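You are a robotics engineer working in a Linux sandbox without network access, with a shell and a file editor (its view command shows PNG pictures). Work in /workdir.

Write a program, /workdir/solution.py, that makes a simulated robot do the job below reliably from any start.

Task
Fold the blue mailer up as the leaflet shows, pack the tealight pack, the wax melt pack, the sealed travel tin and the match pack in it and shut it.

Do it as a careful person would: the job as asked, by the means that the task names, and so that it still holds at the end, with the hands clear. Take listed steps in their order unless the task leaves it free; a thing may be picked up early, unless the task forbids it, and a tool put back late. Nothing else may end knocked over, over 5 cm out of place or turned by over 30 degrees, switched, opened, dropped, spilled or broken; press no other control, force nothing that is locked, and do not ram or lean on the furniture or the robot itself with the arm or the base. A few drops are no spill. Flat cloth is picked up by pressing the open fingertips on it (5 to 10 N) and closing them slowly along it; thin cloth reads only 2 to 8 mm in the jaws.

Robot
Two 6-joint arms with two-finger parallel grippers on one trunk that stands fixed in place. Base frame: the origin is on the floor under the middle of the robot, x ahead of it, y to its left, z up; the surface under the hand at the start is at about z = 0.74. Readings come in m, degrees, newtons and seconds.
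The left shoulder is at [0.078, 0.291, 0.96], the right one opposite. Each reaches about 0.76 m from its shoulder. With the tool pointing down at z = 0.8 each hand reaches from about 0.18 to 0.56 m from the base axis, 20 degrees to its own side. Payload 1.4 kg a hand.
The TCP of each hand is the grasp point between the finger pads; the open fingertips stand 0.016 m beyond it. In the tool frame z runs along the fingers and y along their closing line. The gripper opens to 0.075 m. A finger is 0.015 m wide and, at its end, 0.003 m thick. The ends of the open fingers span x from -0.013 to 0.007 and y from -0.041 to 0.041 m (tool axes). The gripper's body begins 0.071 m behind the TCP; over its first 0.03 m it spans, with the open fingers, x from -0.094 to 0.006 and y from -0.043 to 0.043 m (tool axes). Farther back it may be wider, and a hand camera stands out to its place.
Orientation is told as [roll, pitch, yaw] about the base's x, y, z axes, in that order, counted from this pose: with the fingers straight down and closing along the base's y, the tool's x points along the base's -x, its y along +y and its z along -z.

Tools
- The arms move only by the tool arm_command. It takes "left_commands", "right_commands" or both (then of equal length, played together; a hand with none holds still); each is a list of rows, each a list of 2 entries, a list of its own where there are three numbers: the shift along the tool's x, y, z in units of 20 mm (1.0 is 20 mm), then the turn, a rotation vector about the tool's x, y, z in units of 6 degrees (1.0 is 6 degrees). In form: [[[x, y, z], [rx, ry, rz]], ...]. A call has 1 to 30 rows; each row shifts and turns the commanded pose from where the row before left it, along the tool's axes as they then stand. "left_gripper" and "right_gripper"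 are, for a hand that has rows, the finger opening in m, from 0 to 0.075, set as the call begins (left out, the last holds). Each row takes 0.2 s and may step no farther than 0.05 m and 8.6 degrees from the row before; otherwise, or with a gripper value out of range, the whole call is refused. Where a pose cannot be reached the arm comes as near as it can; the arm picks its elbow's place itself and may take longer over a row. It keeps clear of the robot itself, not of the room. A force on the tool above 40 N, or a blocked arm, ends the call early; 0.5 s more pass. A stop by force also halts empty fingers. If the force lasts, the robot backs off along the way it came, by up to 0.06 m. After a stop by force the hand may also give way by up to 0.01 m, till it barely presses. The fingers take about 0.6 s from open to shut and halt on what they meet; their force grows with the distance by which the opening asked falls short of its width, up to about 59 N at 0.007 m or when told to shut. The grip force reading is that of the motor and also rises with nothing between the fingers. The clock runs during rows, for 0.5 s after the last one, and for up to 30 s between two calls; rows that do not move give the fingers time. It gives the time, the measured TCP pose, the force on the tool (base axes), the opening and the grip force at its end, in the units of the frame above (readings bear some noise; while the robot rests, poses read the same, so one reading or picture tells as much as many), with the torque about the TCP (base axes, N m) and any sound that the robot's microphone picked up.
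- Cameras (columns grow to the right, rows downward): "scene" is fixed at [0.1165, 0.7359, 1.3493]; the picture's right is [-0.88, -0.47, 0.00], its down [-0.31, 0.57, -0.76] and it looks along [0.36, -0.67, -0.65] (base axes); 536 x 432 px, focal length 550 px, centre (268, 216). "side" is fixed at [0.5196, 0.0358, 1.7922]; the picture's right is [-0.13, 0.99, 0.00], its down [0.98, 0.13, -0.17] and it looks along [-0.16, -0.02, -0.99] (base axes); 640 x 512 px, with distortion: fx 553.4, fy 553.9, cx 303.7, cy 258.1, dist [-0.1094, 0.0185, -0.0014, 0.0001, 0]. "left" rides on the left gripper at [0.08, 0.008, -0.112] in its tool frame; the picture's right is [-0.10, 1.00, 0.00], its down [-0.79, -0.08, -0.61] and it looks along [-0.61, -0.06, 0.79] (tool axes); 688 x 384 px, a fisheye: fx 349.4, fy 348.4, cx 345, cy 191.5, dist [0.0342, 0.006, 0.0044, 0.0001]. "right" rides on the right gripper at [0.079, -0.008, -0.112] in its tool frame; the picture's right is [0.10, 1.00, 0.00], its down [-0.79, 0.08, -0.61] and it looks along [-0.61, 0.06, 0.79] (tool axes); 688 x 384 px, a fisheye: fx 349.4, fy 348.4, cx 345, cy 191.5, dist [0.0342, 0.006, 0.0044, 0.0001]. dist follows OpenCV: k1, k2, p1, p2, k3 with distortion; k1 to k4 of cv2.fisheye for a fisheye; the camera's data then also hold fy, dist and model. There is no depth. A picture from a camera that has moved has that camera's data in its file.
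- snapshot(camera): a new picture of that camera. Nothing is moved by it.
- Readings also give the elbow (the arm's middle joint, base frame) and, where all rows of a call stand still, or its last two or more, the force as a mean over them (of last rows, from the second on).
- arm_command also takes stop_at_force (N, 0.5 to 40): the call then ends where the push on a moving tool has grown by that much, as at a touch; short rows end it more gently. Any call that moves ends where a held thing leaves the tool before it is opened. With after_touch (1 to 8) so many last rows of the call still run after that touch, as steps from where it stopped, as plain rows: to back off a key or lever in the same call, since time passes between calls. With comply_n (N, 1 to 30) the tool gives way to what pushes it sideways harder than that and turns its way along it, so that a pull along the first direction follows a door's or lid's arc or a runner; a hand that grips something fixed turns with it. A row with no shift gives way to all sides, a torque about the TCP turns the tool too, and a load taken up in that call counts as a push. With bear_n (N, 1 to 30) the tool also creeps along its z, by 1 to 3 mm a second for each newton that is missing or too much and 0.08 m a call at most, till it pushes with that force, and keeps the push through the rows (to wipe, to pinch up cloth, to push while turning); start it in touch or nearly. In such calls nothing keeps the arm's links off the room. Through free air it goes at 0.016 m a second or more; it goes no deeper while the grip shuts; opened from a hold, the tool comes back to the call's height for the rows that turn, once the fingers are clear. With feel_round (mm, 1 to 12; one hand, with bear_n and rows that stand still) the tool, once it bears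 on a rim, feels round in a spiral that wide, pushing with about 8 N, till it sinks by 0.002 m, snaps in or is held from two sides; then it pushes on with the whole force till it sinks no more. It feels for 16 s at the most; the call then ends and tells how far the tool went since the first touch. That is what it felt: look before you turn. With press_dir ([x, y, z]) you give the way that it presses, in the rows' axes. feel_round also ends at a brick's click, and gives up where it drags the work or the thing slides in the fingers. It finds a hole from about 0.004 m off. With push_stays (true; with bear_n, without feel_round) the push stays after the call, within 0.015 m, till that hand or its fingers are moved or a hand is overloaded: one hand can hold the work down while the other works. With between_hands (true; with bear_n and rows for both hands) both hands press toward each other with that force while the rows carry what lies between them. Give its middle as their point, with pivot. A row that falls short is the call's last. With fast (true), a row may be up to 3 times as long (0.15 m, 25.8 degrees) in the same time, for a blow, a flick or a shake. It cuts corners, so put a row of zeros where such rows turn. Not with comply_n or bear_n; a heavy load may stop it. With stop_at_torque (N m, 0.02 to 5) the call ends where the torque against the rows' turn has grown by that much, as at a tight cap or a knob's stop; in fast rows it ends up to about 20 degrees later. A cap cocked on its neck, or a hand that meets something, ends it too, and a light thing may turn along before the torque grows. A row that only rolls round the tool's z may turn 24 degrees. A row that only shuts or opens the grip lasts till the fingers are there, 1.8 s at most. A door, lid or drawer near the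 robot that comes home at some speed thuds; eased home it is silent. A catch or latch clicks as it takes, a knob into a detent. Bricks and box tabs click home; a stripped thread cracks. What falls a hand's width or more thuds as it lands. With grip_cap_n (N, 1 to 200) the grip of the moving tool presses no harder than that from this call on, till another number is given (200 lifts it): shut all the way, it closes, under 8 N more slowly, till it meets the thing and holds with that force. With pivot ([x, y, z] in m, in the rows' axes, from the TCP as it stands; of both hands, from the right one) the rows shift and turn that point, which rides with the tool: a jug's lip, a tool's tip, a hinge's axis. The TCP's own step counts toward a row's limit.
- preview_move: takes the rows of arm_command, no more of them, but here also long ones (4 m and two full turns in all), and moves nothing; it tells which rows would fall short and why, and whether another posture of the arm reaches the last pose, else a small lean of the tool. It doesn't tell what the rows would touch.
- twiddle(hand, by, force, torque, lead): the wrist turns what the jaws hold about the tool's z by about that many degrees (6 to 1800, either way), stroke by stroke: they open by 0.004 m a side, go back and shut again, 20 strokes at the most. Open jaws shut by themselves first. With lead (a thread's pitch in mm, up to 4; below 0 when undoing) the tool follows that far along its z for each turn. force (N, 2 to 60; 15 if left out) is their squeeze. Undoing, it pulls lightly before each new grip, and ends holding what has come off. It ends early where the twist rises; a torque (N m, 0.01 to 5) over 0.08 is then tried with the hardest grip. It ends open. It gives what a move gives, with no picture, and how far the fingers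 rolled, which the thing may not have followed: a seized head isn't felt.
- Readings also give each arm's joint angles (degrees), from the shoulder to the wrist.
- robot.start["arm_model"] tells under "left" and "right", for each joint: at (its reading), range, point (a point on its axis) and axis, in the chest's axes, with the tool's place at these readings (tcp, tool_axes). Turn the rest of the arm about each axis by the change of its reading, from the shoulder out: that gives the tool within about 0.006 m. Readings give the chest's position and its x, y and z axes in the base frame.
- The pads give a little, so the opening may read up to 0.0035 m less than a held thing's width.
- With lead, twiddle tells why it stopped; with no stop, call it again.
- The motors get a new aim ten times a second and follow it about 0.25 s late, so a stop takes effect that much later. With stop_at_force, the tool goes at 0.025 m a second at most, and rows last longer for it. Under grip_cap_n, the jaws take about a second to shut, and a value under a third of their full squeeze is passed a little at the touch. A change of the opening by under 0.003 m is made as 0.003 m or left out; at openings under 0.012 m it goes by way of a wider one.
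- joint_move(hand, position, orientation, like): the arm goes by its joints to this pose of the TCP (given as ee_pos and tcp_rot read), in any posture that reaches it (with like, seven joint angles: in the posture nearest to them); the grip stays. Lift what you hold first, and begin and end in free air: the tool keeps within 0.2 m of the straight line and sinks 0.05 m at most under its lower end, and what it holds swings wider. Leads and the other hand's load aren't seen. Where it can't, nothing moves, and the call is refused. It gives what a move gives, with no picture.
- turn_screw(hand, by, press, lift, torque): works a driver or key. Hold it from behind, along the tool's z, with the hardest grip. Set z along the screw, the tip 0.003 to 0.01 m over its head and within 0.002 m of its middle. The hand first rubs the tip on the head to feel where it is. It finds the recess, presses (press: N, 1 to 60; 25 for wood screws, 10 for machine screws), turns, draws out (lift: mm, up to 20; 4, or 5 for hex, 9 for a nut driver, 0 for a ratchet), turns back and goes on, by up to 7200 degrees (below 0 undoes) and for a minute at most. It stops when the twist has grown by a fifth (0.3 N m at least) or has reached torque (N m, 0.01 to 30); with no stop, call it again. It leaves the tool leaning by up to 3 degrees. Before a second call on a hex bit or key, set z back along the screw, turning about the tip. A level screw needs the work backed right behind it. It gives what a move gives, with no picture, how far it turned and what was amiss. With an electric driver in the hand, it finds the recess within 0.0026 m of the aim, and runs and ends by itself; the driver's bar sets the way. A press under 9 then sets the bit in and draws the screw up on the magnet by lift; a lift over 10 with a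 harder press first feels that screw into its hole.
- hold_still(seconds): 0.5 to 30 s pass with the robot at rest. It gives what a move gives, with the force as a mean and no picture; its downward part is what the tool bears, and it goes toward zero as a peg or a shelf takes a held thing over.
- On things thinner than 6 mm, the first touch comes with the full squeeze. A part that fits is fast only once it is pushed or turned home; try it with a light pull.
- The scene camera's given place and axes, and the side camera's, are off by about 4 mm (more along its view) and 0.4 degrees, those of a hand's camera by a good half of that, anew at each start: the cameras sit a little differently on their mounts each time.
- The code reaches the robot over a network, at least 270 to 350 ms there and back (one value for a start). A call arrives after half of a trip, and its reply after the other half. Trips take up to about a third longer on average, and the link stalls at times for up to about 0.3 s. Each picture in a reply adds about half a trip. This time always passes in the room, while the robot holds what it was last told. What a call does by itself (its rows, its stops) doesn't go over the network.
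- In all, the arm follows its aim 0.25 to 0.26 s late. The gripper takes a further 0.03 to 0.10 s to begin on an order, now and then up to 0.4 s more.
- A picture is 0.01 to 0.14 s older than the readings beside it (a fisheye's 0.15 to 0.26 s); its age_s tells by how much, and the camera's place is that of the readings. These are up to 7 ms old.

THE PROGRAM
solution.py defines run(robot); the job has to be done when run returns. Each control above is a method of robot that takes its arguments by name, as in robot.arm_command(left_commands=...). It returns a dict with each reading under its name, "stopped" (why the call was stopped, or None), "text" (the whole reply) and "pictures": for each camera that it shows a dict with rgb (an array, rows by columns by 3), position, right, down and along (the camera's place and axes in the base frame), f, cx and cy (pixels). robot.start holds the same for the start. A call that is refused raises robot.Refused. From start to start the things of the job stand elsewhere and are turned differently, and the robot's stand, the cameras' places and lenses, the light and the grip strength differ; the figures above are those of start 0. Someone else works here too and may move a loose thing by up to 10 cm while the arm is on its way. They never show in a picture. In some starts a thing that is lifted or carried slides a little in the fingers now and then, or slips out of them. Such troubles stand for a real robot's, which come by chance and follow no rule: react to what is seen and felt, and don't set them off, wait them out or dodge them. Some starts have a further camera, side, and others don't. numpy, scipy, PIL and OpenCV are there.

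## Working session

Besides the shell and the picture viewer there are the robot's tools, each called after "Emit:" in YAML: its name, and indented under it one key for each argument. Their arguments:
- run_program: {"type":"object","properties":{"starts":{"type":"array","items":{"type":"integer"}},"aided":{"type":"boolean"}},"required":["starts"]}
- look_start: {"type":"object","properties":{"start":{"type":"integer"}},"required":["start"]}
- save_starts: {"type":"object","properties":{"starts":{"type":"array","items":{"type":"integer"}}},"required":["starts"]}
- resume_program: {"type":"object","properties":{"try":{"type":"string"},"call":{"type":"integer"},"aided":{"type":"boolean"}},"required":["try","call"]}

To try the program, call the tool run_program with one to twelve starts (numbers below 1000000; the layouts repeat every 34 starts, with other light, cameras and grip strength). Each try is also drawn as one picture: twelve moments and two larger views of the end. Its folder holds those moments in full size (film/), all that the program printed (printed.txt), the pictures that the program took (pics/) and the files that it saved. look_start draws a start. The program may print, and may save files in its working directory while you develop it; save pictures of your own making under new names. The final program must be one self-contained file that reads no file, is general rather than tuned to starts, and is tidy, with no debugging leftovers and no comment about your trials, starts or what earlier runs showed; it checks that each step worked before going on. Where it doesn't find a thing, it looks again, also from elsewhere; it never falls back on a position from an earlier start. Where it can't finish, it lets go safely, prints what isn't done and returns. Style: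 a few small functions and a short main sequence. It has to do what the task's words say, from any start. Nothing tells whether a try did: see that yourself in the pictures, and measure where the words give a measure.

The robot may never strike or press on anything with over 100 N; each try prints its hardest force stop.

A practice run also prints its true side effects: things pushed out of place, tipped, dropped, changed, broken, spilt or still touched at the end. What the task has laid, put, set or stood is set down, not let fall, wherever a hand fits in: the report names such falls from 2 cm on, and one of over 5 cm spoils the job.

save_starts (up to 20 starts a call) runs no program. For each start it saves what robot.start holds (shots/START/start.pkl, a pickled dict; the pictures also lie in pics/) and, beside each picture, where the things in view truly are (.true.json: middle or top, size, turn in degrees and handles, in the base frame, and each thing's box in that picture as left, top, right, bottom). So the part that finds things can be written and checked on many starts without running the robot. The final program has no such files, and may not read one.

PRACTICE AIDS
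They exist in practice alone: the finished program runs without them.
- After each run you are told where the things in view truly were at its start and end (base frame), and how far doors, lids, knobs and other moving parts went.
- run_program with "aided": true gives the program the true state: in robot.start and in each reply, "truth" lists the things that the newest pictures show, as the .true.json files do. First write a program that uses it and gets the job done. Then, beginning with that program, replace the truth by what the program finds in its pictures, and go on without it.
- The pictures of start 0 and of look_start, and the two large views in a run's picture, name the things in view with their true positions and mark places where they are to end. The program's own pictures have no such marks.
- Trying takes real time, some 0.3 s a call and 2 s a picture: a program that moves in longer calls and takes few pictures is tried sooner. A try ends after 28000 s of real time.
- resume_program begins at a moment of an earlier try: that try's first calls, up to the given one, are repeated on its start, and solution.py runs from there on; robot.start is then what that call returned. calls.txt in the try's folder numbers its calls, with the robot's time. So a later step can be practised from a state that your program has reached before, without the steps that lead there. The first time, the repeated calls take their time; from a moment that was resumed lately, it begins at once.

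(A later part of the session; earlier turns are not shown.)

```bash
cd /workdir; cat src/base.py src/blank.py src/rig.py
```

```text
import re
from contextlib import suppress

import numpy as np
import cv2
from scipy.optimize import least_squares
from scipy.spatial.transform import Rotation as Rot

DOWN = np.diag([-1.0, 1.0, -1.0])


def unit(v):
    v = np.asarray(v, float)
    return v / np.linalg.norm(v)


def turn(axis, degrees):
    return cv2.Rodrigues(unit(axis) * np.radians(degrees))[0]


def pose(p, R=np.eye(3)):
    T = np.eye(4)
    T[:3, :3], T[:3, 3] = R, p
    return T


def apply(T, P):
    return np.asarray(P, float) @ T[:3, :3].T + T[:3, 3]


def rpy(r, p, y):
    return Rot.from_euler('xyz', [r, p, y], degrees=True).as_matrix() @ DOWN


def rotvec(R):
    return Rot.from_matrix(R).as_rotvec()


def blend(A, B, s):
    w = rotvec(A[:3, :3].T @ B[:3, :3])
    return pose(A[:3, 3] + s * (B[:3, 3] - A[:3, 3]), A[:3, :3] @ Rot.from_rotvec(s * w).as_matrix())


def apart(A, B):
    return np.linalg.norm(A[:3, 3] - B[:3, 3]), np.degrees(np.linalg.norm(rotvec(A[:3, :3].T @ B[:3, :3])))


class Kin:
    def __init__(self, model, chest):
        use = [0, 1, 3, 4, 5, 6]
        self.at = np.radians(np.array(model['at'])[use])
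        self.lo, self.hi = np.radians(np.array(model['range'])[use]).T
        self.point = np.array(model['point'])[use] + chest
        self.axis = np.array([unit(a) for a in np.array(model['axis'])[use]])
        R = Rot.from_matrix(np.array(model['tool_axes']).T).as_matrix()
        self.tool = pose(np.array(model['tcp']) + chest, R)
        self.K = [np.cross(np.eye(3), a) for a in self.axis]

    def fk(self, q):
        R, t, pts, axes = np.eye(3), np.zeros(3), [], []
        for K, a, p, d in zip(self.K, self.axis, self.point, q - self.at):
            pts.append(R @ p + t)
            axes.append(R @ a)
            J = np.eye(3) + np.sin(d) * K + (1 - np.cos(d)) * K @ K
            t, R = t + R @ (p - J @ p), R @ J
        return pose(t, R) @ self.tool, np.array(pts), np.array(axes)

    def jac(self, q):
        T, pts, axes = self.fk(q)
        return T, np.vstack([np.cross(axes, T[:3, 3] - pts).T, axes.T])

    def ik(self, T, q=None):
        q = self.at.copy() if q is None else q.copy()
        for _ in range(60):
            F, J = self.jac(q)
            e = np.r_[T[:3, 3] - F[:3, 3], cv2.Rodrigues(T[:3, :3] @ F[:3, :3].T)[0].ravel()]
            if np.abs(e).max() < 2e-5:
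                return q, np.degrees(min((q - self.lo).min(), (self.hi - q).min()))
            d = J.T @ np.linalg.solve(J @ J.T + 1e-4 * np.eye(6), e)
            q = np.clip(q + d * min(1, 0.4 / np.abs(d).max()), self.lo - 0.7, self.hi + 0.7)
        return q, -99.0


def project(p, P):
    d = np.asarray(P, float) - np.asarray(p['position'])
    x, y, z = d @ np.asarray(p['right']), d @ np.asarray(p['down']), d @ np.asarray(p['along'])
    if p.get('model') == 'fisheye':
        r = np.hypot(x, y) + 1e-12
        t, k = np.arctan2(r, z), p['dist']
        t = t * (1 + k[0] * t ** 2 + k[1] * t ** 4 + k[2] * t ** 6 + k[3] * t ** 8)
        u, v = x / r * t, y / r * t
    else:
        u, v = x / z, y / z
        if 'dist' in p:
            k1, k2, p1, p2, k3 = p['dist']
            r2 = u * u + v * v
            g = 1 + k1 * r2 + k2 * r2 ** 2 + k3 * r2 ** 3
            u, v = u * g + 2 * p1 * u * v + p2 * (r2 + 2 * u * u), v * g + p1 * (r2 + 2 * v * v) + 2 * p2 * u * v
    return np.stack([p['cx'] + p['f'] * u, p['cy'] + p.get('fy', p['f']) * v], -1)
from base import *

TABLE = 0.74
CARD = 0.0025
TIN = 'sealed travel tin'
ITEMS = {'tealight pack': (82, 42, 19), 'wax melt pack': (75, 40, 18), TIN: (50, 50, 21), 'match pack': (56, 36, 17)}


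def mirrored(points):
    return points + [(-x, y) for x, y in points[::-1]]


def build_panels():
    """name -> (parent, point on the crease, its axis, outline) in mm, in the flat blank's frame; the base tips about its back edge."""
    X, Y = np.array([1.0, 0, 0]), np.array([0, 1.0, 0])
    panels = {
        'base': (None, (0, 59), -X, mirrored([(93, -59), (93, 59)])),
        'front': ('base', (0, -59), -X, mirrored([(0, -106), (6, -108), (9, -112), (10, -116.5), (90, -116.5), (90, -59)])),
        'back': ('base', (0, 59), X, mirrored([(90, 59), (90, 117)])),
        'lid': ('back', (0, 117), X, mirrored([(82, 117), (82, 231.4)])),
        'tuck': ('lid', (0, 231.4), X, mirrored([(77.5, 231.4), (77.5, 264), (75, 273), (69, 280), (60, 283)])),
    }
    ear = [(90, 62), (140, 62), (145, 66), (145, 98), (121, 112), (90, 115)]
    for side, s in (('L', -1), ('R', 1)):
        parts = {
            'outer': ('base', 93.2, [(93.2, -59.5), (151.2, -59.5), (151.2, 59.5), (93.2, 59.5)]),
            'top': ('outer' + side, 151.2, [(151.2, -55.5), (158, -55.5), (158, 55.5), (151.2, 55.5)]),
            'inner': ('top' + side, 158, [(158, -55.5), (214, -52.5), (214, 52.5), (158, 55.5)]),
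            'fear': ('front', 90, [(x, -y) for x, y in ear[::-1]]),
            'bear': ('back', 90, ear),
            'wing': ('lid', 82, [(82, 120), (92, 122), (103, 129), (113, 139), (122, 152), (131, 168), (131, 207), (82, 225)]),
        }
        for name, (parent, x, outline) in parts.items():
            panels[name + side] = (parent, (s * x, 0), -s * Y, [(s * u, v) for u, v in outline][::s])
    return panels


PANELS = build_panels()


def crease_pose(name, angle):
    _, point, axis, _ = PANELS[name]
    R, p = turn(axis, angle), np.array([*point, CARD * 500]) / 1000
    return pose(p - R @ p, R)


def panel_pose(name, angles):
    parent = PANELS[name][0]
    return (panel_pose(parent, angles) if parent else np.eye(4)) @ crease_pose(name, angles[name])


def panel_poses(angles):
    poses = {}
    for name, (parent, *_) in PANELS.items():
        poses[name] = poses.get(parent, np.eye(4)) @ crease_pose(name, angles.get(name, 0.0))
    return poses
from see import *

SPRING = np.array([80, 80, 80, 10, 10, 10.0])
FLEX = np.array([0.31, 0.07, 0.03, 0.04, 0.1, 0.11])
APEX = np.array([[0.007, -0.0385, 0.0133], [0.007, 0.0385, 0.0133]])
HULL = np.array([(x, y, z) for x in (-94, 7) for y in (-45, 45) for z in (-71, -100)] + [(x, y, z) for x in (70, 102) for y in (-20, 20) for z in (-105, -135)]) / 1000
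FINGER = np.array([(x, y, z) for z, slant, thick in ((17, -7, 3), (-30, -52, 17), (-75, -94, 32)) for x in (slant, 8) for y in (-1, thick)])
NAME = {'L': 'left', 'R': 'right'}
FOLDS = list(PANELS)


class Failed(Exception):
    """A step has not worked."""


class Belief:
    """A Gaussian over the arms' and cameras' errors, the mailer's place and its fold angles."""
    ARM = [0.05] * 6 + [0.004] * 3 + [0.008] * 3
    CAMERA = [0.004, 0.004, 0.007] + [0.007] * 3
    PARTS = dict(place=[0.02, 0.02, 0.1], **{name: [0.05] for name in FOLDS},
                 left=ARM, right=ARM, scene=CAMERA, side=CAMERA, jitter=[0.0006] * 3 + [0.002] * 3)
    COARSE = np.array([0.005, 0.005, 0.04] + [3.5] * len(FOLDS) + [0.03] * 42)

    def __init__(self):
        ends = np.cumsum([len(v) for v in self.PARTS.values()])
        self.index = {k: np.arange(e - len(v), e) for (k, v), e in zip(self.PARTS.items(), ends)}
        self.x = np.zeros(ends[-1])
        self.cov = np.diag(np.concatenate(list(self.PARTS.values())) ** 2)

    def get(self, name, x=None):
        return (self.x if x is None else x)[self.index[name]]

    def reset(self, name, value, spread):
        i = self.index[name]
        self.x[i], self.cov[i], self.cov[:, i] = value, 0, 0
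        self.cov[i, i] = np.square(spread)

    def loosen(self, name, spread):
        i = self.index[name]
        self.cov[i, i] += np.square(spread)

    def place(self, x=None):
        return lying(self.get('place', x))

    def angles(self, x=None):
        return {name: float(self.get(name, x)[0]) for name in FOLDS}

    def frames(self, x=None):
        return frames_of(self.place(x), self.angles(x))

    def settle(self, views, free, spread):
        """A coarse fit, by silhouettes, of what is too uncertain for its edges to be found."""
        maps, steps = [card_map(view(self.x)) for _, view in views], np.eye(len(self.x))[free] * spread

        def score(z):
            x = self.x + z @ steps
            frames = self.frames(x)
            return sum(cover(view(x), shown, frames) for (_, view), shown in zip(views, maps)) / 40 - z @ z / 2
        z = np.zeros(len(free))
        for way in np.eye(len(free)):
            z = max((z + way * v for v in np.linspace(-3, 3, 13)), key=score)
        return self.x + climb(score, z, np.full(len(free), 0.4), 2)[1] @ steps

    def update(self, views, reaches=(14, 8, 4, 2)):
        """Fits the belief to views: (camera, function from the state to the posed picture). Gives the count of matched edge points."""
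        self.reset('jitter', 0, self.PARTS['jitter'])
        sigma = np.sqrt(np.diag(self.cov))
        parts = {camera for camera, _ in views} | {'jitter', 'place'} | {f for f in FOLDS if sigma[self.index[f]] > 0.1}
        active = np.sort(np.concatenate([self.index[k] for k in parts]))
        prior = np.linalg.inv(self.cov / np.outer(sigma, sigma))
        alone = sigma / np.sqrt(np.diag(prior))
        free = active[alone[active] > self.COARSE[active]]
        x = self.settle(views, free, alone) if len(free) else self.x.copy()
        for reach in reaches:
            frames = self.frames(x)
            found = [(view, find_edges(view(x), frames, reach)) for _, view in views]
            found = [(view, e) for view, e in found if e]
            if not found:
                return 0

            def misfit(x):
                frames = self.frames(x)
                return np.concatenate([edge_misfit(view(x), frames, e) for view, e in found])
            r0, x0 = misfit(x), x.copy()
            J = np.zeros((len(r0), len(x)))
            for i in active:
                J[:, i] = (misfit(x + np.eye(len(x))[i] * sigma[i] * 0.01) - r0) * 100
            for scale in np.geomspace(reach / 2, max(0.5, reach / 8), 8):
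                r = r0 + J @ ((x - x0) / sigma)
                w = 0.25 / (1 + (r / scale) ** 2) ** 2 / max(1, scale) ** 2
                H = J.T @ (J * w[:, None]) + prior
                x = x - sigma * np.linalg.solve(H, J.T @ (w * r) + prior @ ((x - self.x) / sigma))
        self.x, self.cov = x, np.linalg.inv(H) * np.outer(sigma, sigma)
        return int((abs(misfit(x)) < 1.2).sum())

    def agreement(self, views):
        """The share of the mailer's silhouette that shows blue, less the share that shows the table."""
        pics, frames = [view(self.x) for _, view in views], self.frames()
        maps = [card_map(pic) for pic in pics]
        return sum(cover(p, m, frames) for p, m in zip(pics, maps)) / (sum(cover(p, abs(m), frames) for p, m in zip(pics, maps)) + 1)


class Hand:
    """One arm: turns true poses and forces into commands, and readings into true poses and forces."""

    def __init__(self, rig, side):
        start = rig.robot.start
        self.rig, self.name = rig, NAME[side]
        self.kin = Kin(start['arm_model'][self.name], np.array(start['chest position']))
        self.cmd = self.read()
        self.mount = np.linalg.inv(self.cmd) @ camera_pose(start['pictures'][self.name])
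        self.shift = np.zeros(3)

    def reading(self, key):
        return self.rig.last[self.name + '_' + key]

    def opening(self):
        return self.reading('grip_width') * 1000

    def read(self):
        return pose(self.reading('ee_pos'), rpy(*self.reading('tcp_rot')))

    def solve(self, T):
        q, room = self.kin.ik(T, np.radians(self.reading('joint angles'))[[0, 1, 3, 4, 5, 6]])
        if room < -20 and apart(self.kin.fk(q)[0], T)[0] > 0.004:
            raise Failed('the %s hand cannot reach that far' % self.name)
        return q

    def reaches(self, T):
        """Whether the arm can stand at T, with some room to its joints' ends, to its full stretch and to the robot's body."""
        hull, farther = apply(T, HULL), pose(0.015 * unit(T[:3, 3] - self.kin.point[0])) @ T
        return ((hull[:, 0] > 0.175) | (hull[:, 2] > 0.888)).all() and self.kin.ik(T)[1] > 8 and self.kin.ik(farther)[1] > 0

    def bent(self, read):
        q = self.solve(read)
        return q + FLEX * (q - self.solve(self.cmd))

    def corrected(self, q, x=None):
        e = self.rig.belief.get(self.name, x)
        T = self.kin.fk(q + e[:6])[0]
        return pose(T[:3, 3] + e[6:9], cv2.Rodrigues(e[9:])[0] @ T[:3, :3])

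    def true(self):
        return self.corrected(self.bent(self.read()))

    def command(self, T, *loads):
        """The command under which the tool stands at T while it exerts the loads: force, point, force, point ..."""
        e = self.rig.belief.get(self.name)
        q = self.solve(pose(T[:3, 3] - e[6:9], cv2.Rodrigues(-e[9:])[0] @ T[:3, :3]))
        wrench = sum((np.r_[force, np.cross(point - T[:3, 3], force)] for force, point in zip(loads[::2], loads[1::2])), np.zeros(6))
        sprung = self.kin.jac(q)[1].T @ wrench / SPRING
        sprung /= max(1, np.degrees(abs(sprung).max()) / 12.3)
        return self.kin.fk(q - e[:6] + (1 + FLEX) * sprung)[0]

    def push(self):
        """The force that the fingertips exert, from how far the joints are sprung."""
        q = self.solve(self.read())
        T, J = self.kin.jac(q)
        A = J[:3].T + np.cross(J[3:].T, T[:3, :3] @ [0, 0, 0.015])
        return np.linalg.lstsq(A / SPRING[:, None], self.solve(self.cmd) - q, rcond=None)[0]

    def view(self, pic):
        q = self.bent(camera_pose(pic) @ np.linalg.inv(self.mount))
        belief, mount = self.rig.belief, pose(-self.shift) @ self.mount
        pic = dict(pic, fingers=[project(posed(pic, mount), (FINGER + (0, self.opening() / 2, 0)) * (1, s, 1) / 1000) for s in (-1, 1)])
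        return lambda x: posed(pic, self.corrected(q, x) @ twist(belief.get('jitter', x)) @ mount)

    def tip_shift(self, pic):
        """Where the open fingertips stand in the hand camera's picture, as a shift of the tool."""
        pic = posed(pic, self.mount)
        tips = [find_tip(pic, uv) for uv in project(pic, APEX)]
        if any(t is None for t in tips):
            return None
        fit = least_squares(lambda m: (project(pic, APEX + m / 1000) - tips).ravel(), np.zeros(3))
        return fit.x / 1000 if abs(fit.fun).max() < 1.5 else None


class Rig:
    """Both arms and the cameras."""

    def __init__(self, robot):
        self.robot, self.last, self.belief, self.clicks = robot, robot.start, Belief(), 0
        self.hands = {side: Hand(self, side) for side in 'LR'}
        self.fixed = [camera for camera in ('scene', 'side') if camera in robot.start['pictures']]

    def play(self, ways, grip, options):
        """One call along commanded poses. If card or an item slips from the jaws, it goes on from there."""
        call = dict(options)
        for side, way in ways.items():
            steps = [np.linalg.inv(A) @ B for A, B in zip([self.hands[side].cmd] + way, way)]
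            call[NAME[side] + '_commands'] = [[(D[:3, 3] / 0.02).tolist(), (np.degrees(rotvec(D[:3, :3])) / 6).tolist()] for D in steps]
            if side in grip:
                call[NAME[side] + '_gripper'] = float(np.clip(grip[side] / 1000, 0, 0.075))
        self.last = self.robot.arm_command(**call)
        stopped = self.last['stopped']
        self.clicks += sum(line.count('click') for line in self.last['text'].split('\n') if line.startswith('heard'))
        for side, way in ways.items():
            self.hands[side].cmd = self.hands[side].read() if stopped else way[-1]
        if stopped and 'left the tool' in stopped:
            row = int(re.search(r'\d+', stopped).group())
            self.send({side: way[row - 1:] for side, way in ways.items()}, grip=grip)
        elif stopped or 'out of reach' in self.last['text']:
            raise Failed(stopped or 'a hand could not get to its place')

    def send(self, paths, step=0.02, deg=6.0, grip=None, wait=0, **options):
        """Plays the commanded poses of both hands together, in rows of at most step and deg; grip is in mm."""
        grip = grip or {}
        paths = {h: [self.hands[h].cmd] + paths.get(h, []) for h in {*paths, *grip}}
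        n = max(2, *map(len, paths.values()))
        paths = {h: p + p[-1:] * (n - len(p)) for h, p in paths.items()}
        ways = {h: [] for h in paths}
        for i in range(1, n):
            gaps = [apart(p[i - 1], p[i]) for p in paths.values()]
            k = max(1, *(int(np.ceil(max(d / step, a / deg) - 1e-6)) for d, a in gaps))
            for h, p in paths.items():
                ways[h] += [blend(p[i - 1], p[i], (j + 1) / k) for j in range(k)]
        ways = {h: w + w[-1:] * wait for h, w in ways.items()}
        for first in range(0, max(map(len, ways.values())), 30):
            self.play({h: way[first:first + 30] for h, way in ways.items()}, grip, options)

    def move(self, **options):
        """Moves the hands (L=, R=) through true poses; a tuple adds the force to push with there."""
        paths = {h: options.pop(h) for h in 'LR' if h in options}
        paths = {h: p if isinstance(p, list) else [p] for h, p in paths.items()}
        self.send({h: [self.hands[h].command(*(a if isinstance(a, tuple) else (a,))) for a in p] for h, p in paths.items()}, **options)

    def pause(self, seconds):
        self.last = self.robot.hold_still(seconds=seconds)

    def jump(self, side, T):
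        """Goes to T by the joints, which also puts an end to any doubt about the commanded pose."""
        hand = self.hands[side]
        angles = Rot.from_matrix(T[:3, :3] @ DOWN).as_euler('xyz', degrees=True)
        self.last = self.robot.joint_move(hand=hand.name, position=T[:3, 3].tolist(), orientation=angles.tolist())
        hand.cmd = hand.read() if self.last['stopped'] else T

    def view(self, camera):
        pic = self.robot.snapshot(camera=camera)['pictures'][camera]
        for hand in self.hands.values():
            if hand.name == camera:
                return camera, hand.view(pic)
        return camera, lambda x: posed(pic, camera_pose(pic) @ twist(self.belief.get(camera, x)))
```

```bash
cd /workdir; cat src/main.py src/dev.py src/items.py src/pack.py
```

```text
from lid import *

STEPS = survey, lay_out, raise_back, raise_front, fold_ears, fold_sides, pack_items, fold_flaps, shut_lid


def regain(job, before):
    """After a mishap: finds the mailer anew, with the folds in doubt that were being worked on."""
    job.expect(0.05, base=0)
    for name, angle in list(job.belief.angles().items())[1:]:
        job.belief.loosen(name, 25 if abs(angle - before[name]) > 4 and name[-1] not in job.latched else 3)
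    job.doubt(0 if job.latched else 6, 'back', 'lid')
    job.look(0.015, ('left', 'right', *job.rig.fixed))


def attempt(job, step, tries=4):
    """Does a step, and begins it anew where it has failed."""
    before = job.belief.angles()
    for k in range(tries):
        try:
            if k and job.room:
                regain(job, before)
            return step(job)
        except (Failed, job.rig.robot.Refused):
            with suppress(Failed):
                put_back(job)
            job.withdraw()
            if k == tries - 1:
                raise


def run(robot):
    job = Job(Rig(robot))
    for k, step in enumerate(STEPS):
        try:
            attempt(job, step)
        except (Failed, robot.Refused) as why:
            print('Stopped: %s. Not done: %s.' % (why, ', '.join(s.__name__.replace('_', ' ') for s in STEPS[k:])))
            return
from main import *
import pickle, time, sys, traceback, glob
np.set_printoptions(precision=4, suppress=True, linewidth=200)
SHORT = {'front wall': 'front', 'back wall': 'back', 'lid': 'lid', 'tuck flap': 'tuck'}
for _s, _n in (('L', 'left'), ('R', 'right')):
    for _k, _v in {'front ear': 'fear', 'back ear': 'bear', 'outer wall': 'outer', 'wall top': 'top', 'inner wall': 'inner', 'lid wing': 'wing'}.items():
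        SHORT[_n + ' ' + _k] = _v + _s
class DEV:
    n = 0; calls = 0; truth = {}; fresh = {}; seen = {}; job = None; file = None; matched = 0; stop = None; resume = None; start = None; peeks = (); experiment = None; call = None; retry = False; cams = ('scene',)
def caller():
    f, o = sys._getframe(1), []
    while f:
        n = f.f_code.co_name
        if n not in ('work', 'help', 'move', 'send', 'play', 'run', 'dev_run', 'go', '<listcomp>', '<lambda>', 'view', 'arm_command', 'snapshot', 'look', 'joint_move', 'odd') and not n.startswith('dev_'):
            o.append(n)
        f = f.f_back
        if len(o) == 2 or f is None or f.f_code.co_name == 'dev_run': break
    return '/'.join(o[::-1])
def log(*a):
    print('%6.1f c%d' % (DEV.job.rig.last['clock'] if DEV.job else 0, DEV.calls), *a, file=DEV.file, flush=True)
class Spy:
    def __init__(s, robot): s.robot, s.start, s.Refused = robot, robot.start, robot.Refused
    def odd(s, r):
        DEV.calls += 1
        odd = [l for l in r['text'].split('\n') if not l.startswith(('clock', 'left_', 'right_', 'chest', 'stopped')) and 'joints allow' not in l and 'stops so far' not in l]
        if odd or r['stopped']: log('!!', caller(), r['stopped'] or '', *odd)
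        return r
    def arm_command(s, **k): return s.odd(s.robot.arm_command(**k))
    def joint_move(s, **k): log('joint_move'); return s.odd(s.robot.joint_move(**k))
    def hold_still(s, **k): return s.odd(s.robot.hold_still(**k))
    def snapshot(s, camera):
        r = s.robot.snapshot(camera=camera); DEV.n += 1; DEV.calls += 1
        now = {t['name']: t for t in r.get('truth') or []}; DEV.truth.update(now); DEV.fresh.update(now)
        pic, rig = r['pictures'][camera], DEV.job.rig
        hand = next((h for h in rig.hands.values() if h.name == camera), None)
        p = hand.view(pic)(rig.belief.x) if hand else pic
        pickle.dump(dict(tag=caller(), cam=camera, pic=dict(p, rgb=cv2.imencode('.png', pic['rgb'][..., ::-1], [cv2.IMWRITE_PNG_COMPRESSION, 1])[1]), raw={k: v for k, v in pic.items() if k != 'rgb'},
                         q=hand and hand.bent(camera_pose(pic) @ np.linalg.inv(hand.mount)), truth=r.get('truth'), true={h: H.true() for h, H in rig.hands.items()},
                         w={h: H.reading('grip_width') for h, H in rig.hands.items()}, x=rig.belief.x.copy(), cov=rig.belief.cov.copy(), clock=rig.last['clock']), open('log_%03d.pkl' % DEV.n, 'wb'))
        return r
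def true_angles(T): return {SHORT[k[12:]]: t['now'] for k, t in T.items() if k[12:] in SHORT and 'now' in t}
def versus(job, everything=False):
    B, T = job.belief, DEV.fresh; DEV.fresh = {}; A, p = true_angles(T), B.get('place')
    o = 'at %.0f %.0f %.0f' % (p[0] * 1000, p[1] * 1000, np.degrees(p[2]))
    if 'blue mailer' in T:
        m = T['blue mailer']; o += ' err %.0f %.0f %.0f' % (*(p[:2] - m['centre'][:2]) * 1000, (np.degrees(p[2]) - m['yaw'] + 180) % 360 - 180) + (' TILT%s' % m['tilt'] if m['tilt'] > 1 else '')
    for f, v in B.angles().items():
        t = A.get(f, v)
        if (f in A or everything > 1) and ((abs(t - v) > 4 and everything != 1) or abs(t - DEV.seen.get(f, 0)) > 2.5 or (everything > 1 and abs(t) > 2)):
            o += ' %s=%.0f(%s)' % (f, v, '%.0f' % t if f in A else '?'); DEV.seen[f] = t
    return o
def wrap(owner, name, after):
    plain = owner[name] if isinstance(owner, dict) else getattr(owner, name)
    def dev_hook(*a, **k):
        t = time.process_time(); r = plain(*a, **k); after(r, time.process_time() - t, *a, **k); return r
    if isinstance(owner, dict): owner[name] = dev_hook
    else: setattr(owner, name, dev_hook)
def dev_update(r, t, B, views, *a):
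    DEV.matched = r
    if caller().split('/')[-1] in ('calibrate', 'seek_mailer'): log('#%d' % DEV.n, caller(), 'n%d ag%.2f' % (r, B.agreement(views)), versus(DEV.job))
def dev_look(r, t, job, *a, **k): log('#%d LOOK' % DEV.n, caller(), 'n%d ag%.2f' % (DEV.matched, job.belief.agreement(r)), versus(job), '%.1fs' % t)
def dev_move(r, t, rig, **k):
    job, o = DEV.job, ''
    for h in 'LR':
        if h in k:
            p, F = job.feel(h); g = k[h][-1] if isinstance(k[h], list) else k[h]; g = g[0] if isinstance(g, tuple) else g
            e = np.linalg.inv(job.frame())[:3, :3] @ (apply(rig.hands[h].true(), TIP) - apply(g, TIP)) * 1000
            o += ' | %s %.0f %.0f %.0f e %.0f %.0f %.0f F %.1f %.1f %.1f w%.1f' % (h, *p, *e, *F, rig.hands[h].opening())
    log(' ', caller(), o); save_state(job, None)
    if caller().split('/')[-1] in DEV.peeks: peek(job, cams=DEV.cams)
def dev_note(r, t, job, views, names, *a):
    o = ''
    for n in names:
        T = DEV.fresh.get(n); p = job.items.get(n)
        o += ' | %s ' % n[:6] + ('%.0f %.0f %.0f' % (p[0] * 1000, p[1] * 1000, np.degrees(p[2])) if n in r else 'unseen')
        if T: o += ' err %.0f %.0f %.0f' % (*(p[:2] - T['centre'][:2]) * 1000, (np.degrees(p[2]) - T['yaw'] + 90) % 180 - 90) if n in r else ' (in view at %s)' % T['centre']
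    DEV.fresh = {}; log('#%d ITEM' % DEV.n, caller(), o)
def dev_felt(r, t, arc, near):
    if arc.axes is not None: log('    felt %s %.0f>%.1f T%.1f' % (arc.crease, near, *r))
def dev_wedge(r, t, job): log('    wedge lid %.0f tuck %.0f' % r)
wrap(globals(), 'felt_lid', dev_wedge)
def dev_pause(r, t, rig, s):
    if 'pause' in DEV.peeks: peek(DEV.job, 'paused', DEV.cams)
wrap(Rig, 'pause', dev_pause); wrap(Belief, 'update', dev_update); wrap(Job, 'look', dev_look); wrap(Rig, 'move', dev_move); wrap(globals(), 'note_items', dev_note); wrap(Arc, 'felt', dev_felt)
def dev_withdraw(job, plain=Job.withdraw):
    why = str(sys.exc_info()[1])[:70]; log('!! WITHDRAW', why); print('retry at %.0f c%d:' % (job.rig.last['clock'], DEV.calls), why); peek(job, 'failed', ('scene',)); plain(job)
Job.withdraw = dev_withdraw
def peek(job, tag='', cams=('scene', 'left', 'right')):
    for c in cams: job.rig.view(c)
    o = versus(job, 2 if tag in ('end', 'failed') else 1); log('#%d PEEK' % DEV.n, tag, o); return o
def save_state(job, k):
    rig = job.rig
    S = dict(k=k, clock=rig.last['clock'], calls=DEV.calls, x=rig.belief.x, cov=rig.belief.cov, fixed=rig.fixed, job={a: b for a, b in job.__dict__.items() if a not in ('rig', 'belief', 'room')}, room=job.room and job.room.__dict__,
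             ee=np.r_[rig.last['left_ee_pos'], rig.last['right_ee_pos']], H={h: (H.cmd, H.mount, H.shift, H.kin.__dict__) for h, H in rig.hands.items()})
    if k: pickle.dump(S, open('state_%s_c%d.pkl' % (k, DEV.calls), 'wb'))
    else:
        with open('states.pkl', 'ab') as f: pickle.dump(S, f)
def stream(f):
    with open(f, 'rb') as f:
        while f.peek(1): yield pickle.load(f)
def upgrade(x, cov):
    if len(x) < len(Belief().x):
        x, cov = np.insert(x, 3, 0), np.insert(np.insert(cov, 3, 0, 0), 3, 0, 1); cov[3, 3] = 0.0025
    return x, cov
def load_state(robot):
    ee = np.r_[robot.start['left_ee_pos'], robot.start['right_ee_pos']]
    files = glob.glob('/workdir/runs/%s*/%s' % (DEV.resume or '', 'states.pkl' if DEV.experiment else 'state_*_c*.pkl'))
    S = min((S for f in files for S in stream(f)), key=lambda S: abs(S['clock'] - robot.start['clock']) * 0.0002 + abs(ee - S['ee']).sum() if DEV.call is None else abs(S['calls'] - DEV.call))
    rig = Rig.__new__(Rig); rig.robot, rig.last, rig.belief, rig.fixed, rig.clicks, rig.hands = robot, robot.start, Belief(), S['fixed'], 0, {}
    rig.belief.x, rig.belief.cov = upgrade(S['x'], S['cov'])
    for h, (cmd, mount, shift, kin) in S['H'].items():
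        H = rig.hands[h] = Hand.__new__(Hand); H.rig, H.name, H.cmd, H.mount, H.shift = rig, NAME[h], cmd, mount, shift
        H.kin = Kin.__new__(Kin); H.kin.__dict__.update(kin)
    job = Job(rig); job.__dict__.update(S['job']); job.room = Room.__new__(Room); job.room.__dict__.update(S['room']); DEV.calls = S['calls']
    print('resumed', S['k'], S['calls'], 'clock', S['clock'], robot.start['clock'], 'ee off %.4f' % abs(ee - S['ee']).max())
    return job, S['k'] and [s.__name__ for s in STEPS].index(S['k'])
def dev_run(robot):
    DEV.file = open('log.txt', 'w'); robot = Spy(robot)
    job, first = load_state(robot) if robot.start['clock'] > 1 else (Job(Rig(robot)), 0)
    DEV.job = job; steps = [DEV.experiment] if DEV.experiment else STEPS[first:]
    for step in steps:
        if step in STEPS[1:]: save_state(job, step.__name__)
        log('=====', step.__name__)
        try:
            attempt(job, step) if DEV.retry else step(job)
        except (Failed, robot.Refused) as why:
            log('FAILED', why); print('FAILED in', step.__name__, 'at', job.rig.last['clock'], str(why)[:90]); peek(job, 'failed'); return
        except Exception:
            print(traceback.format_exc()[-900:]); log(traceback.format_exc()); return
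        if step.__name__ == DEV.stop: break
    if step in STEPS[:-1]: save_state(job, STEPS[STEPS.index(step) + 1].__name__)
    print('END', job.rig.last['clock']); peek(job, 'end')
run = dev_run
from fold import *

SIDE = {'tealight pack': 'L', 'wax melt pack': 'L', TIN: 'R', 'match pack': 'R'}
LOOKOUTS = (0.29, 0.28, 2), (0.45, 0.27, -5), (0.33, 0.42, 4), (0.26, 0.16, 14), (0.5, 0.4, -14), (0.42, 0.1, -10)
SOFT_GRIP = 12


def note_items(job, views, names, limit=0.04):
    """Notes where those of the items lie that show clearly. Gives their names."""
    pics, seen = [view(job.belief.x) for _, view in views], []
    for name in names:
        fits = [fit for pic in pics for fit in find_item(pic, name, job.items.get(name))]
        if fits and min(fit[0] for fit in fits) < limit:
            job.items[name] = min(fits, key=lambda fit: fit[0])[1]
            seen.append(name)
    return seen


def seek_items(job, names):
    """Looks for the items from one lookout after another."""
    missing = list(names)
    for x, y, pitch in LOOKOUTS:
        if not missing:
            return
        sides = sorted({SIDE[name] for name in missing})
        goals = {s: pose([x, -SIGN[s] * y, 0.93], turn(Y, pitch) @ DOWN) for s in sides}
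        if job.clearances(goals.values()).min() < 0.025:
            continue
        job.fly(goals, 75)
        for side in sides:
            seen = note_items(job, [job.rig.view(NAME[side])], [name for name in missing if SIDE[name] == side])
            missing = [name for name in missing if name not in seen]
    seen = missing and note_items(job, [job.rig.view(camera) for camera in (*job.rig.fixed, 'left', 'right')], missing, 0.07)
    if len(seen) < len(missing):
        raise Failed('the %s is nowhere to be seen' % next(name for name in missing if name not in seen))


def grasp_of(job, name, place, upright=False, margin=0.005):
    """The plainest pose, with the width between the jaws, in which a hand can close round an item; or None."""
    side, (length, width, _) = SIDE[name], ITEMS[name]
    skews = (0, 30, -30, 60, -60, 90) if name == TIN else (0,) if upright else (0, 15, -15, 28, -28) + (90, 75, 105) * (length < 60)
    leans = [(0, 0)] if upright else [(a, b) for a in (0, -12, 12, -24, 24, -36, -45) for b in (0, -9, 9)]
    options = [(skew, *lean) for skew in skews for lean in leans]
    options.sort(key=lambda o: abs(o[1]) + 3 * abs(o[2]) + (name != TIN) * 1.5 * min(abs(o[0]), 10 + abs(o[0] - 90)))
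    for skew, lean, tilt in options:
        spin = (SIGN[side] * np.degrees(place[2] * (name != TIN)) + 30 * (name == TIN) + skew + 60) % 180 - 60
        R = turn(Z, SIGN[side] * spin) @ turn(Y, lean) @ turn(X, tilt) @ DOWN
        T = pose(np.array([*place[:2], TABLE + 0.011 + 0.0004 * abs(tilt)]) - 0.008 * R[:, 2], R)
        way = T, T @ pose(-0.07 * Z)
        if job.room.admits(T) and all(map(job.rig.hands[side].reaches, way)) and job.clearances(way).min() > margin:
            return T, length if skew > 60 else width / np.cos(np.radians(skew * (name != TIN)))


def come_over(job, name, upright):
    """Brings a hand over an item till its camera shows it lying under the jaws. Gives the grasp."""
    side = SIDE[name]
    for _ in range(6):
        before = job.items[name]
        grasp = grasp_of(job, name, before, upright)
        if grasp is None:
            return None
        job.fly({side: grasp[0] @ pose(-0.07 * Z)}, 75)
        if not note_items(job, [job.rig.view(NAME[side])], [name], 0.05):
            seek_items(job, [name])
        elif np.linalg.norm(job.items[name][:2] - before[:2]) < 0.02:
            return grasp_of(job, name, job.items[name], upright)
    raise Failed('the %s does not come into view under the hand' % name)


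def pick(job, name, upright=False):
    """Takes an item with a light grip. Gives its pose in the hand, or None if there is no way to grasp it."""
    side = SIDE[name]
    for _ in range(4):
        grasp = come_over(job, name, upright)
        if grasp is None:
            return None
        T, width = grasp
        job.rig.move(**{side: [T @ pose(-0.03 * Z), T]}, grip={side: min(75, width + 26)}, step=0.015, wait=1)
        if apart(job.rig.hands[side].true(), T)[0] < 0.012:
            job.rig.move(**{side: T}, grip={side: 0}, grip_cap_n=SOFT_GRIP, wait=7)
            held = np.linalg.inv(job.rig.hands[side].true()) @ lying(job.items[name])
            held[1, 3] = -0.0105 * held[1, 2]
            if holds(job, name):
                job.carried = name, T
                return held
            job.rig.move(**{side: T}, grip={side: 75}, grip_cap_n=200, wait=2)
        job.rig.move(**{side: T @ pose(-0.07 * Z)})
    raise Failed('the %s does not come into the jaws' % name)


def holds(job, name):
    return ITEMS[name][1] - 6 < job.rig.hands[SIDE[name]].opening() < 62


def set_down(job, name, T):
    """Lowers the held item till it stands. Tells whether it has got down as far as T."""
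    job.rig.move(**{SIDE[name]: [raised(T, 8), (T, -2.5 * Z, T[:3, 3])]}, step=0.008, wait=1)
    return job.rig.hands[SIDE[name]].true()[2, 3] - T[2, 3] < 0.01


def ease_grip(job, name, T):
    side, job.carried = SIDE[name], None
    job.rig.move(**{side: T}, grip={side: min(75, max(job.rig.hands[side].opening(), ITEMS[name][1] - 2) + 9)}, grip_cap_n=200, wait=3)


def put_back(job):
    """After a mishap: sets an item that is still in the jaws down where it was taken from."""
    if job.carried and holds(job, job.carried[0]):
        name, T = job.carried
        side, now = SIDE[name], job.rig.hands[SIDE[name]].true()
        job.rig.move(**{side: raised(now, max(0, 1000 * (TABLE + 0.1 - now[2, 3])))}, step=0.012)
        job.fly({side: raised(T, 40)})
        set_down(job, name, T)
        ease_grip(job, name, T)


def footprint(name, place):
    return apply(lying(place), item_points(name))[::2, :2]


def gap(points, others):
    return np.linalg.norm(points[:, None] - others[None], axis=2).min()


def free_spots(job, name, busy):
    """Places for an item, clear of the busy points and of the other items, the handiest first."""
    room, side = job.room, -SIGN[SIDE[name]]
    edge = room.left if side > 0 else room.right
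    others = np.vstack([footprint(other, place) for other, place in job.items.items() if other != name])
    spots = [np.array([x, edge - side * inward, yaw]) for x in np.arange(max(0.27, room.near + 0.045), 0.6, 0.02)
             for inward in np.arange(0, 0.16, 0.02) for yaw in (0, 0.5, -0.5, 1.0, -1.0, 1.57)]
    for spot in sorted(spots, key=lambda p: np.hypot(p[0] - 0.43, p[1] - side * 0.33) + 0.02 * abs(p[2])):
        outline = footprint(name, spot)
        if gap(outline, others) > 0.035 and not in_the_way(outline, busy) and grasp_of(job, name, spot, True, 0.03):
            yield spot


def in_the_way(outline, busy):
    return (np.linalg.norm(outline[:, None] - busy[None, :, :2], axis=2) < busy[:, 2]).any()


def put_aside(job, name, busy):
    """Moves an item to a free spot on its side of the table."""
    side, hand = SIDE[name], job.rig.hands[SIDE[name]]
    held = None if next(free_spots(job, name, busy), None) is None else pick(job, name)
    if held is None:
        return
    start = goal = hand.true()
    for _ in range(3):
        job.rig.move(**{side: raised(goal, 40)})
        goals = (lying(spot + [0, 0, half]) @ np.linalg.inv(held) for spot in free_spots(job, name, busy) for half in (0, np.pi))
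        goal = next((T for T in goals if -60 < spin_of(side, T) < 120 and all(map(hand.reaches, (T, raised(T, 40), T @ pose(-0.07 * Z))))), start)
        job.fly({side: raised(goal, 40)})
        if not holds(job, name) or set_down(job, name, goal):
            break
        busy = np.vstack([busy, (*goal[:2, 3], 0.05)])
    if holds(job, name):
        job.items[name] = place_of(goal @ held)
        ease_grip(job, name, goal)
    job.rig.move(**{side: goal @ pose(-0.07 * Z)}, grip_cap_n=200)
    job.rig.send({}, grip={side: 75}, wait=2)
    if name not in note_items(job, [job.rig.view(NAME[side])], [other for other in ITEMS if SIDE[other] == side and other not in job.packed], 0.04):
        seek_items(job, [name])


def spin_of(side, T):
    """How far a hand's camera is turned from the robot toward that hand's own side."""
    return SIGN[side] * np.degrees(np.arctan2(-T[0, 1], T[1, 1]))


def place_of(T):
    return np.array([T[0, 3], T[1, 3], np.arctan2(T[1, 0], T[0, 0])])


def clear_table(job, busy):
    """Puts aside the items that lie in the way; busy holds discs (x, y, radius)."""
    for _ in range(3):
        for name in sorted(ITEMS, key=lambda name: -abs(job.items[name][1])):
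            if in_the_way(footprint(name, job.items[name]), busy):
                put_aside(job, name, busy)
                job.park(SIDE[name])
from sides import *

BERTHS = {'tealight pack': (31, 30, -15), 'wax melt pack': (33, -19, 4), TIN: (44, 26, -15), 'match pack': (42, -23, 4)}
ENTRY = aim(90, 0, -20)


def in_mailer(job, name):
    """Whether the hand's camera shows the item's colour on the mailer's floor."""
    pic = job.rig.view(NAME[SIDE[name]])[1](job.belief.x)
    floor = np.array([(x, y, 15) for x in range(-76, 77, 4) for y in range(-52, 57, 4)]) / 1000
    return sample(item_mask(pic['rgb'], name), project(pic, apply(job.belief.place(), floor))[None]).sum() > 20


def gate(job, height):
    return job.spot((175, -35, height), aim(90, 0, -12))


def lower_into_mailer(job, name):
    """Lowers the held item near the middle with the hand leant away from the lid, then takes it to its berth."""
    x, y, lean = BERTHS[name]
    for _ in range(3):
        job.work([job.spot((x - 14, y * 0.4, 85), ENTRY)])
        job.look(0.006, (NAME[job.worker], 'scene'))
        job.work([job.spot((x - 14, y * 0.4, 36), ENTRY)], step=0.012)
        if job.feel(job.worker)[0][2] < 46:
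            floor = 6 + ITEMS[name][1] / 2 * np.sin(np.radians(abs(lean)))
            job.work([job.spot((x, y, floor + 22), aim(90, 0, lean))], step=0.008)
            berth = job.spot((x, y, floor), aim(90, 0, lean))[0]
            set_down(job, name, berth)
            ease_grip(job, name, berth)
            job.work([job.spot((x, y, floor + 22), aim(90, 0, lean)), job.spot((x, y * 0.4, 45), ENTRY), job.spot((x, y * 0.4, 85), ENTRY)], step=0.012)
            return
        x -= 8
    raise Failed('the %s catches on a wall' % name)


def pack_item(job, name):
    if pick(job, name, upright=True) is None:
        put_aside(job, name, work_space(job))
        return False
    job.work([raised(job.rig.hands[job.worker].true(), 40)])
    job.fly({job.worker: gate(job, 45)[0]})
    job.work([gate(job, 85)])
    if holds(job, name):
        lower_into_mailer(job, name)
    job.rig.send({}, grip={job.worker: 75}, wait=2, grip_cap_n=200)
    done = in_mailer(job, name)
    job.work([gate(job, 85)], **TRAVEL)
    if not done:
        seek_items(job, [name])
    return done


def pack_items(job):
    face_robot(job)
    for name in ITEMS:
        job.sides(SIDE[name])
        for _ in range(4):
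            if name not in job.packed:
                job.park(job.helper)
                if pack_item(job, name):
                    job.packed.add(name)
                    job.items[name] = job.belief.get('place')
        if name not in job.packed:
            raise Failed('the %s does not get into the mailer' % name)
    job.park()
    job.look(0.008)
```

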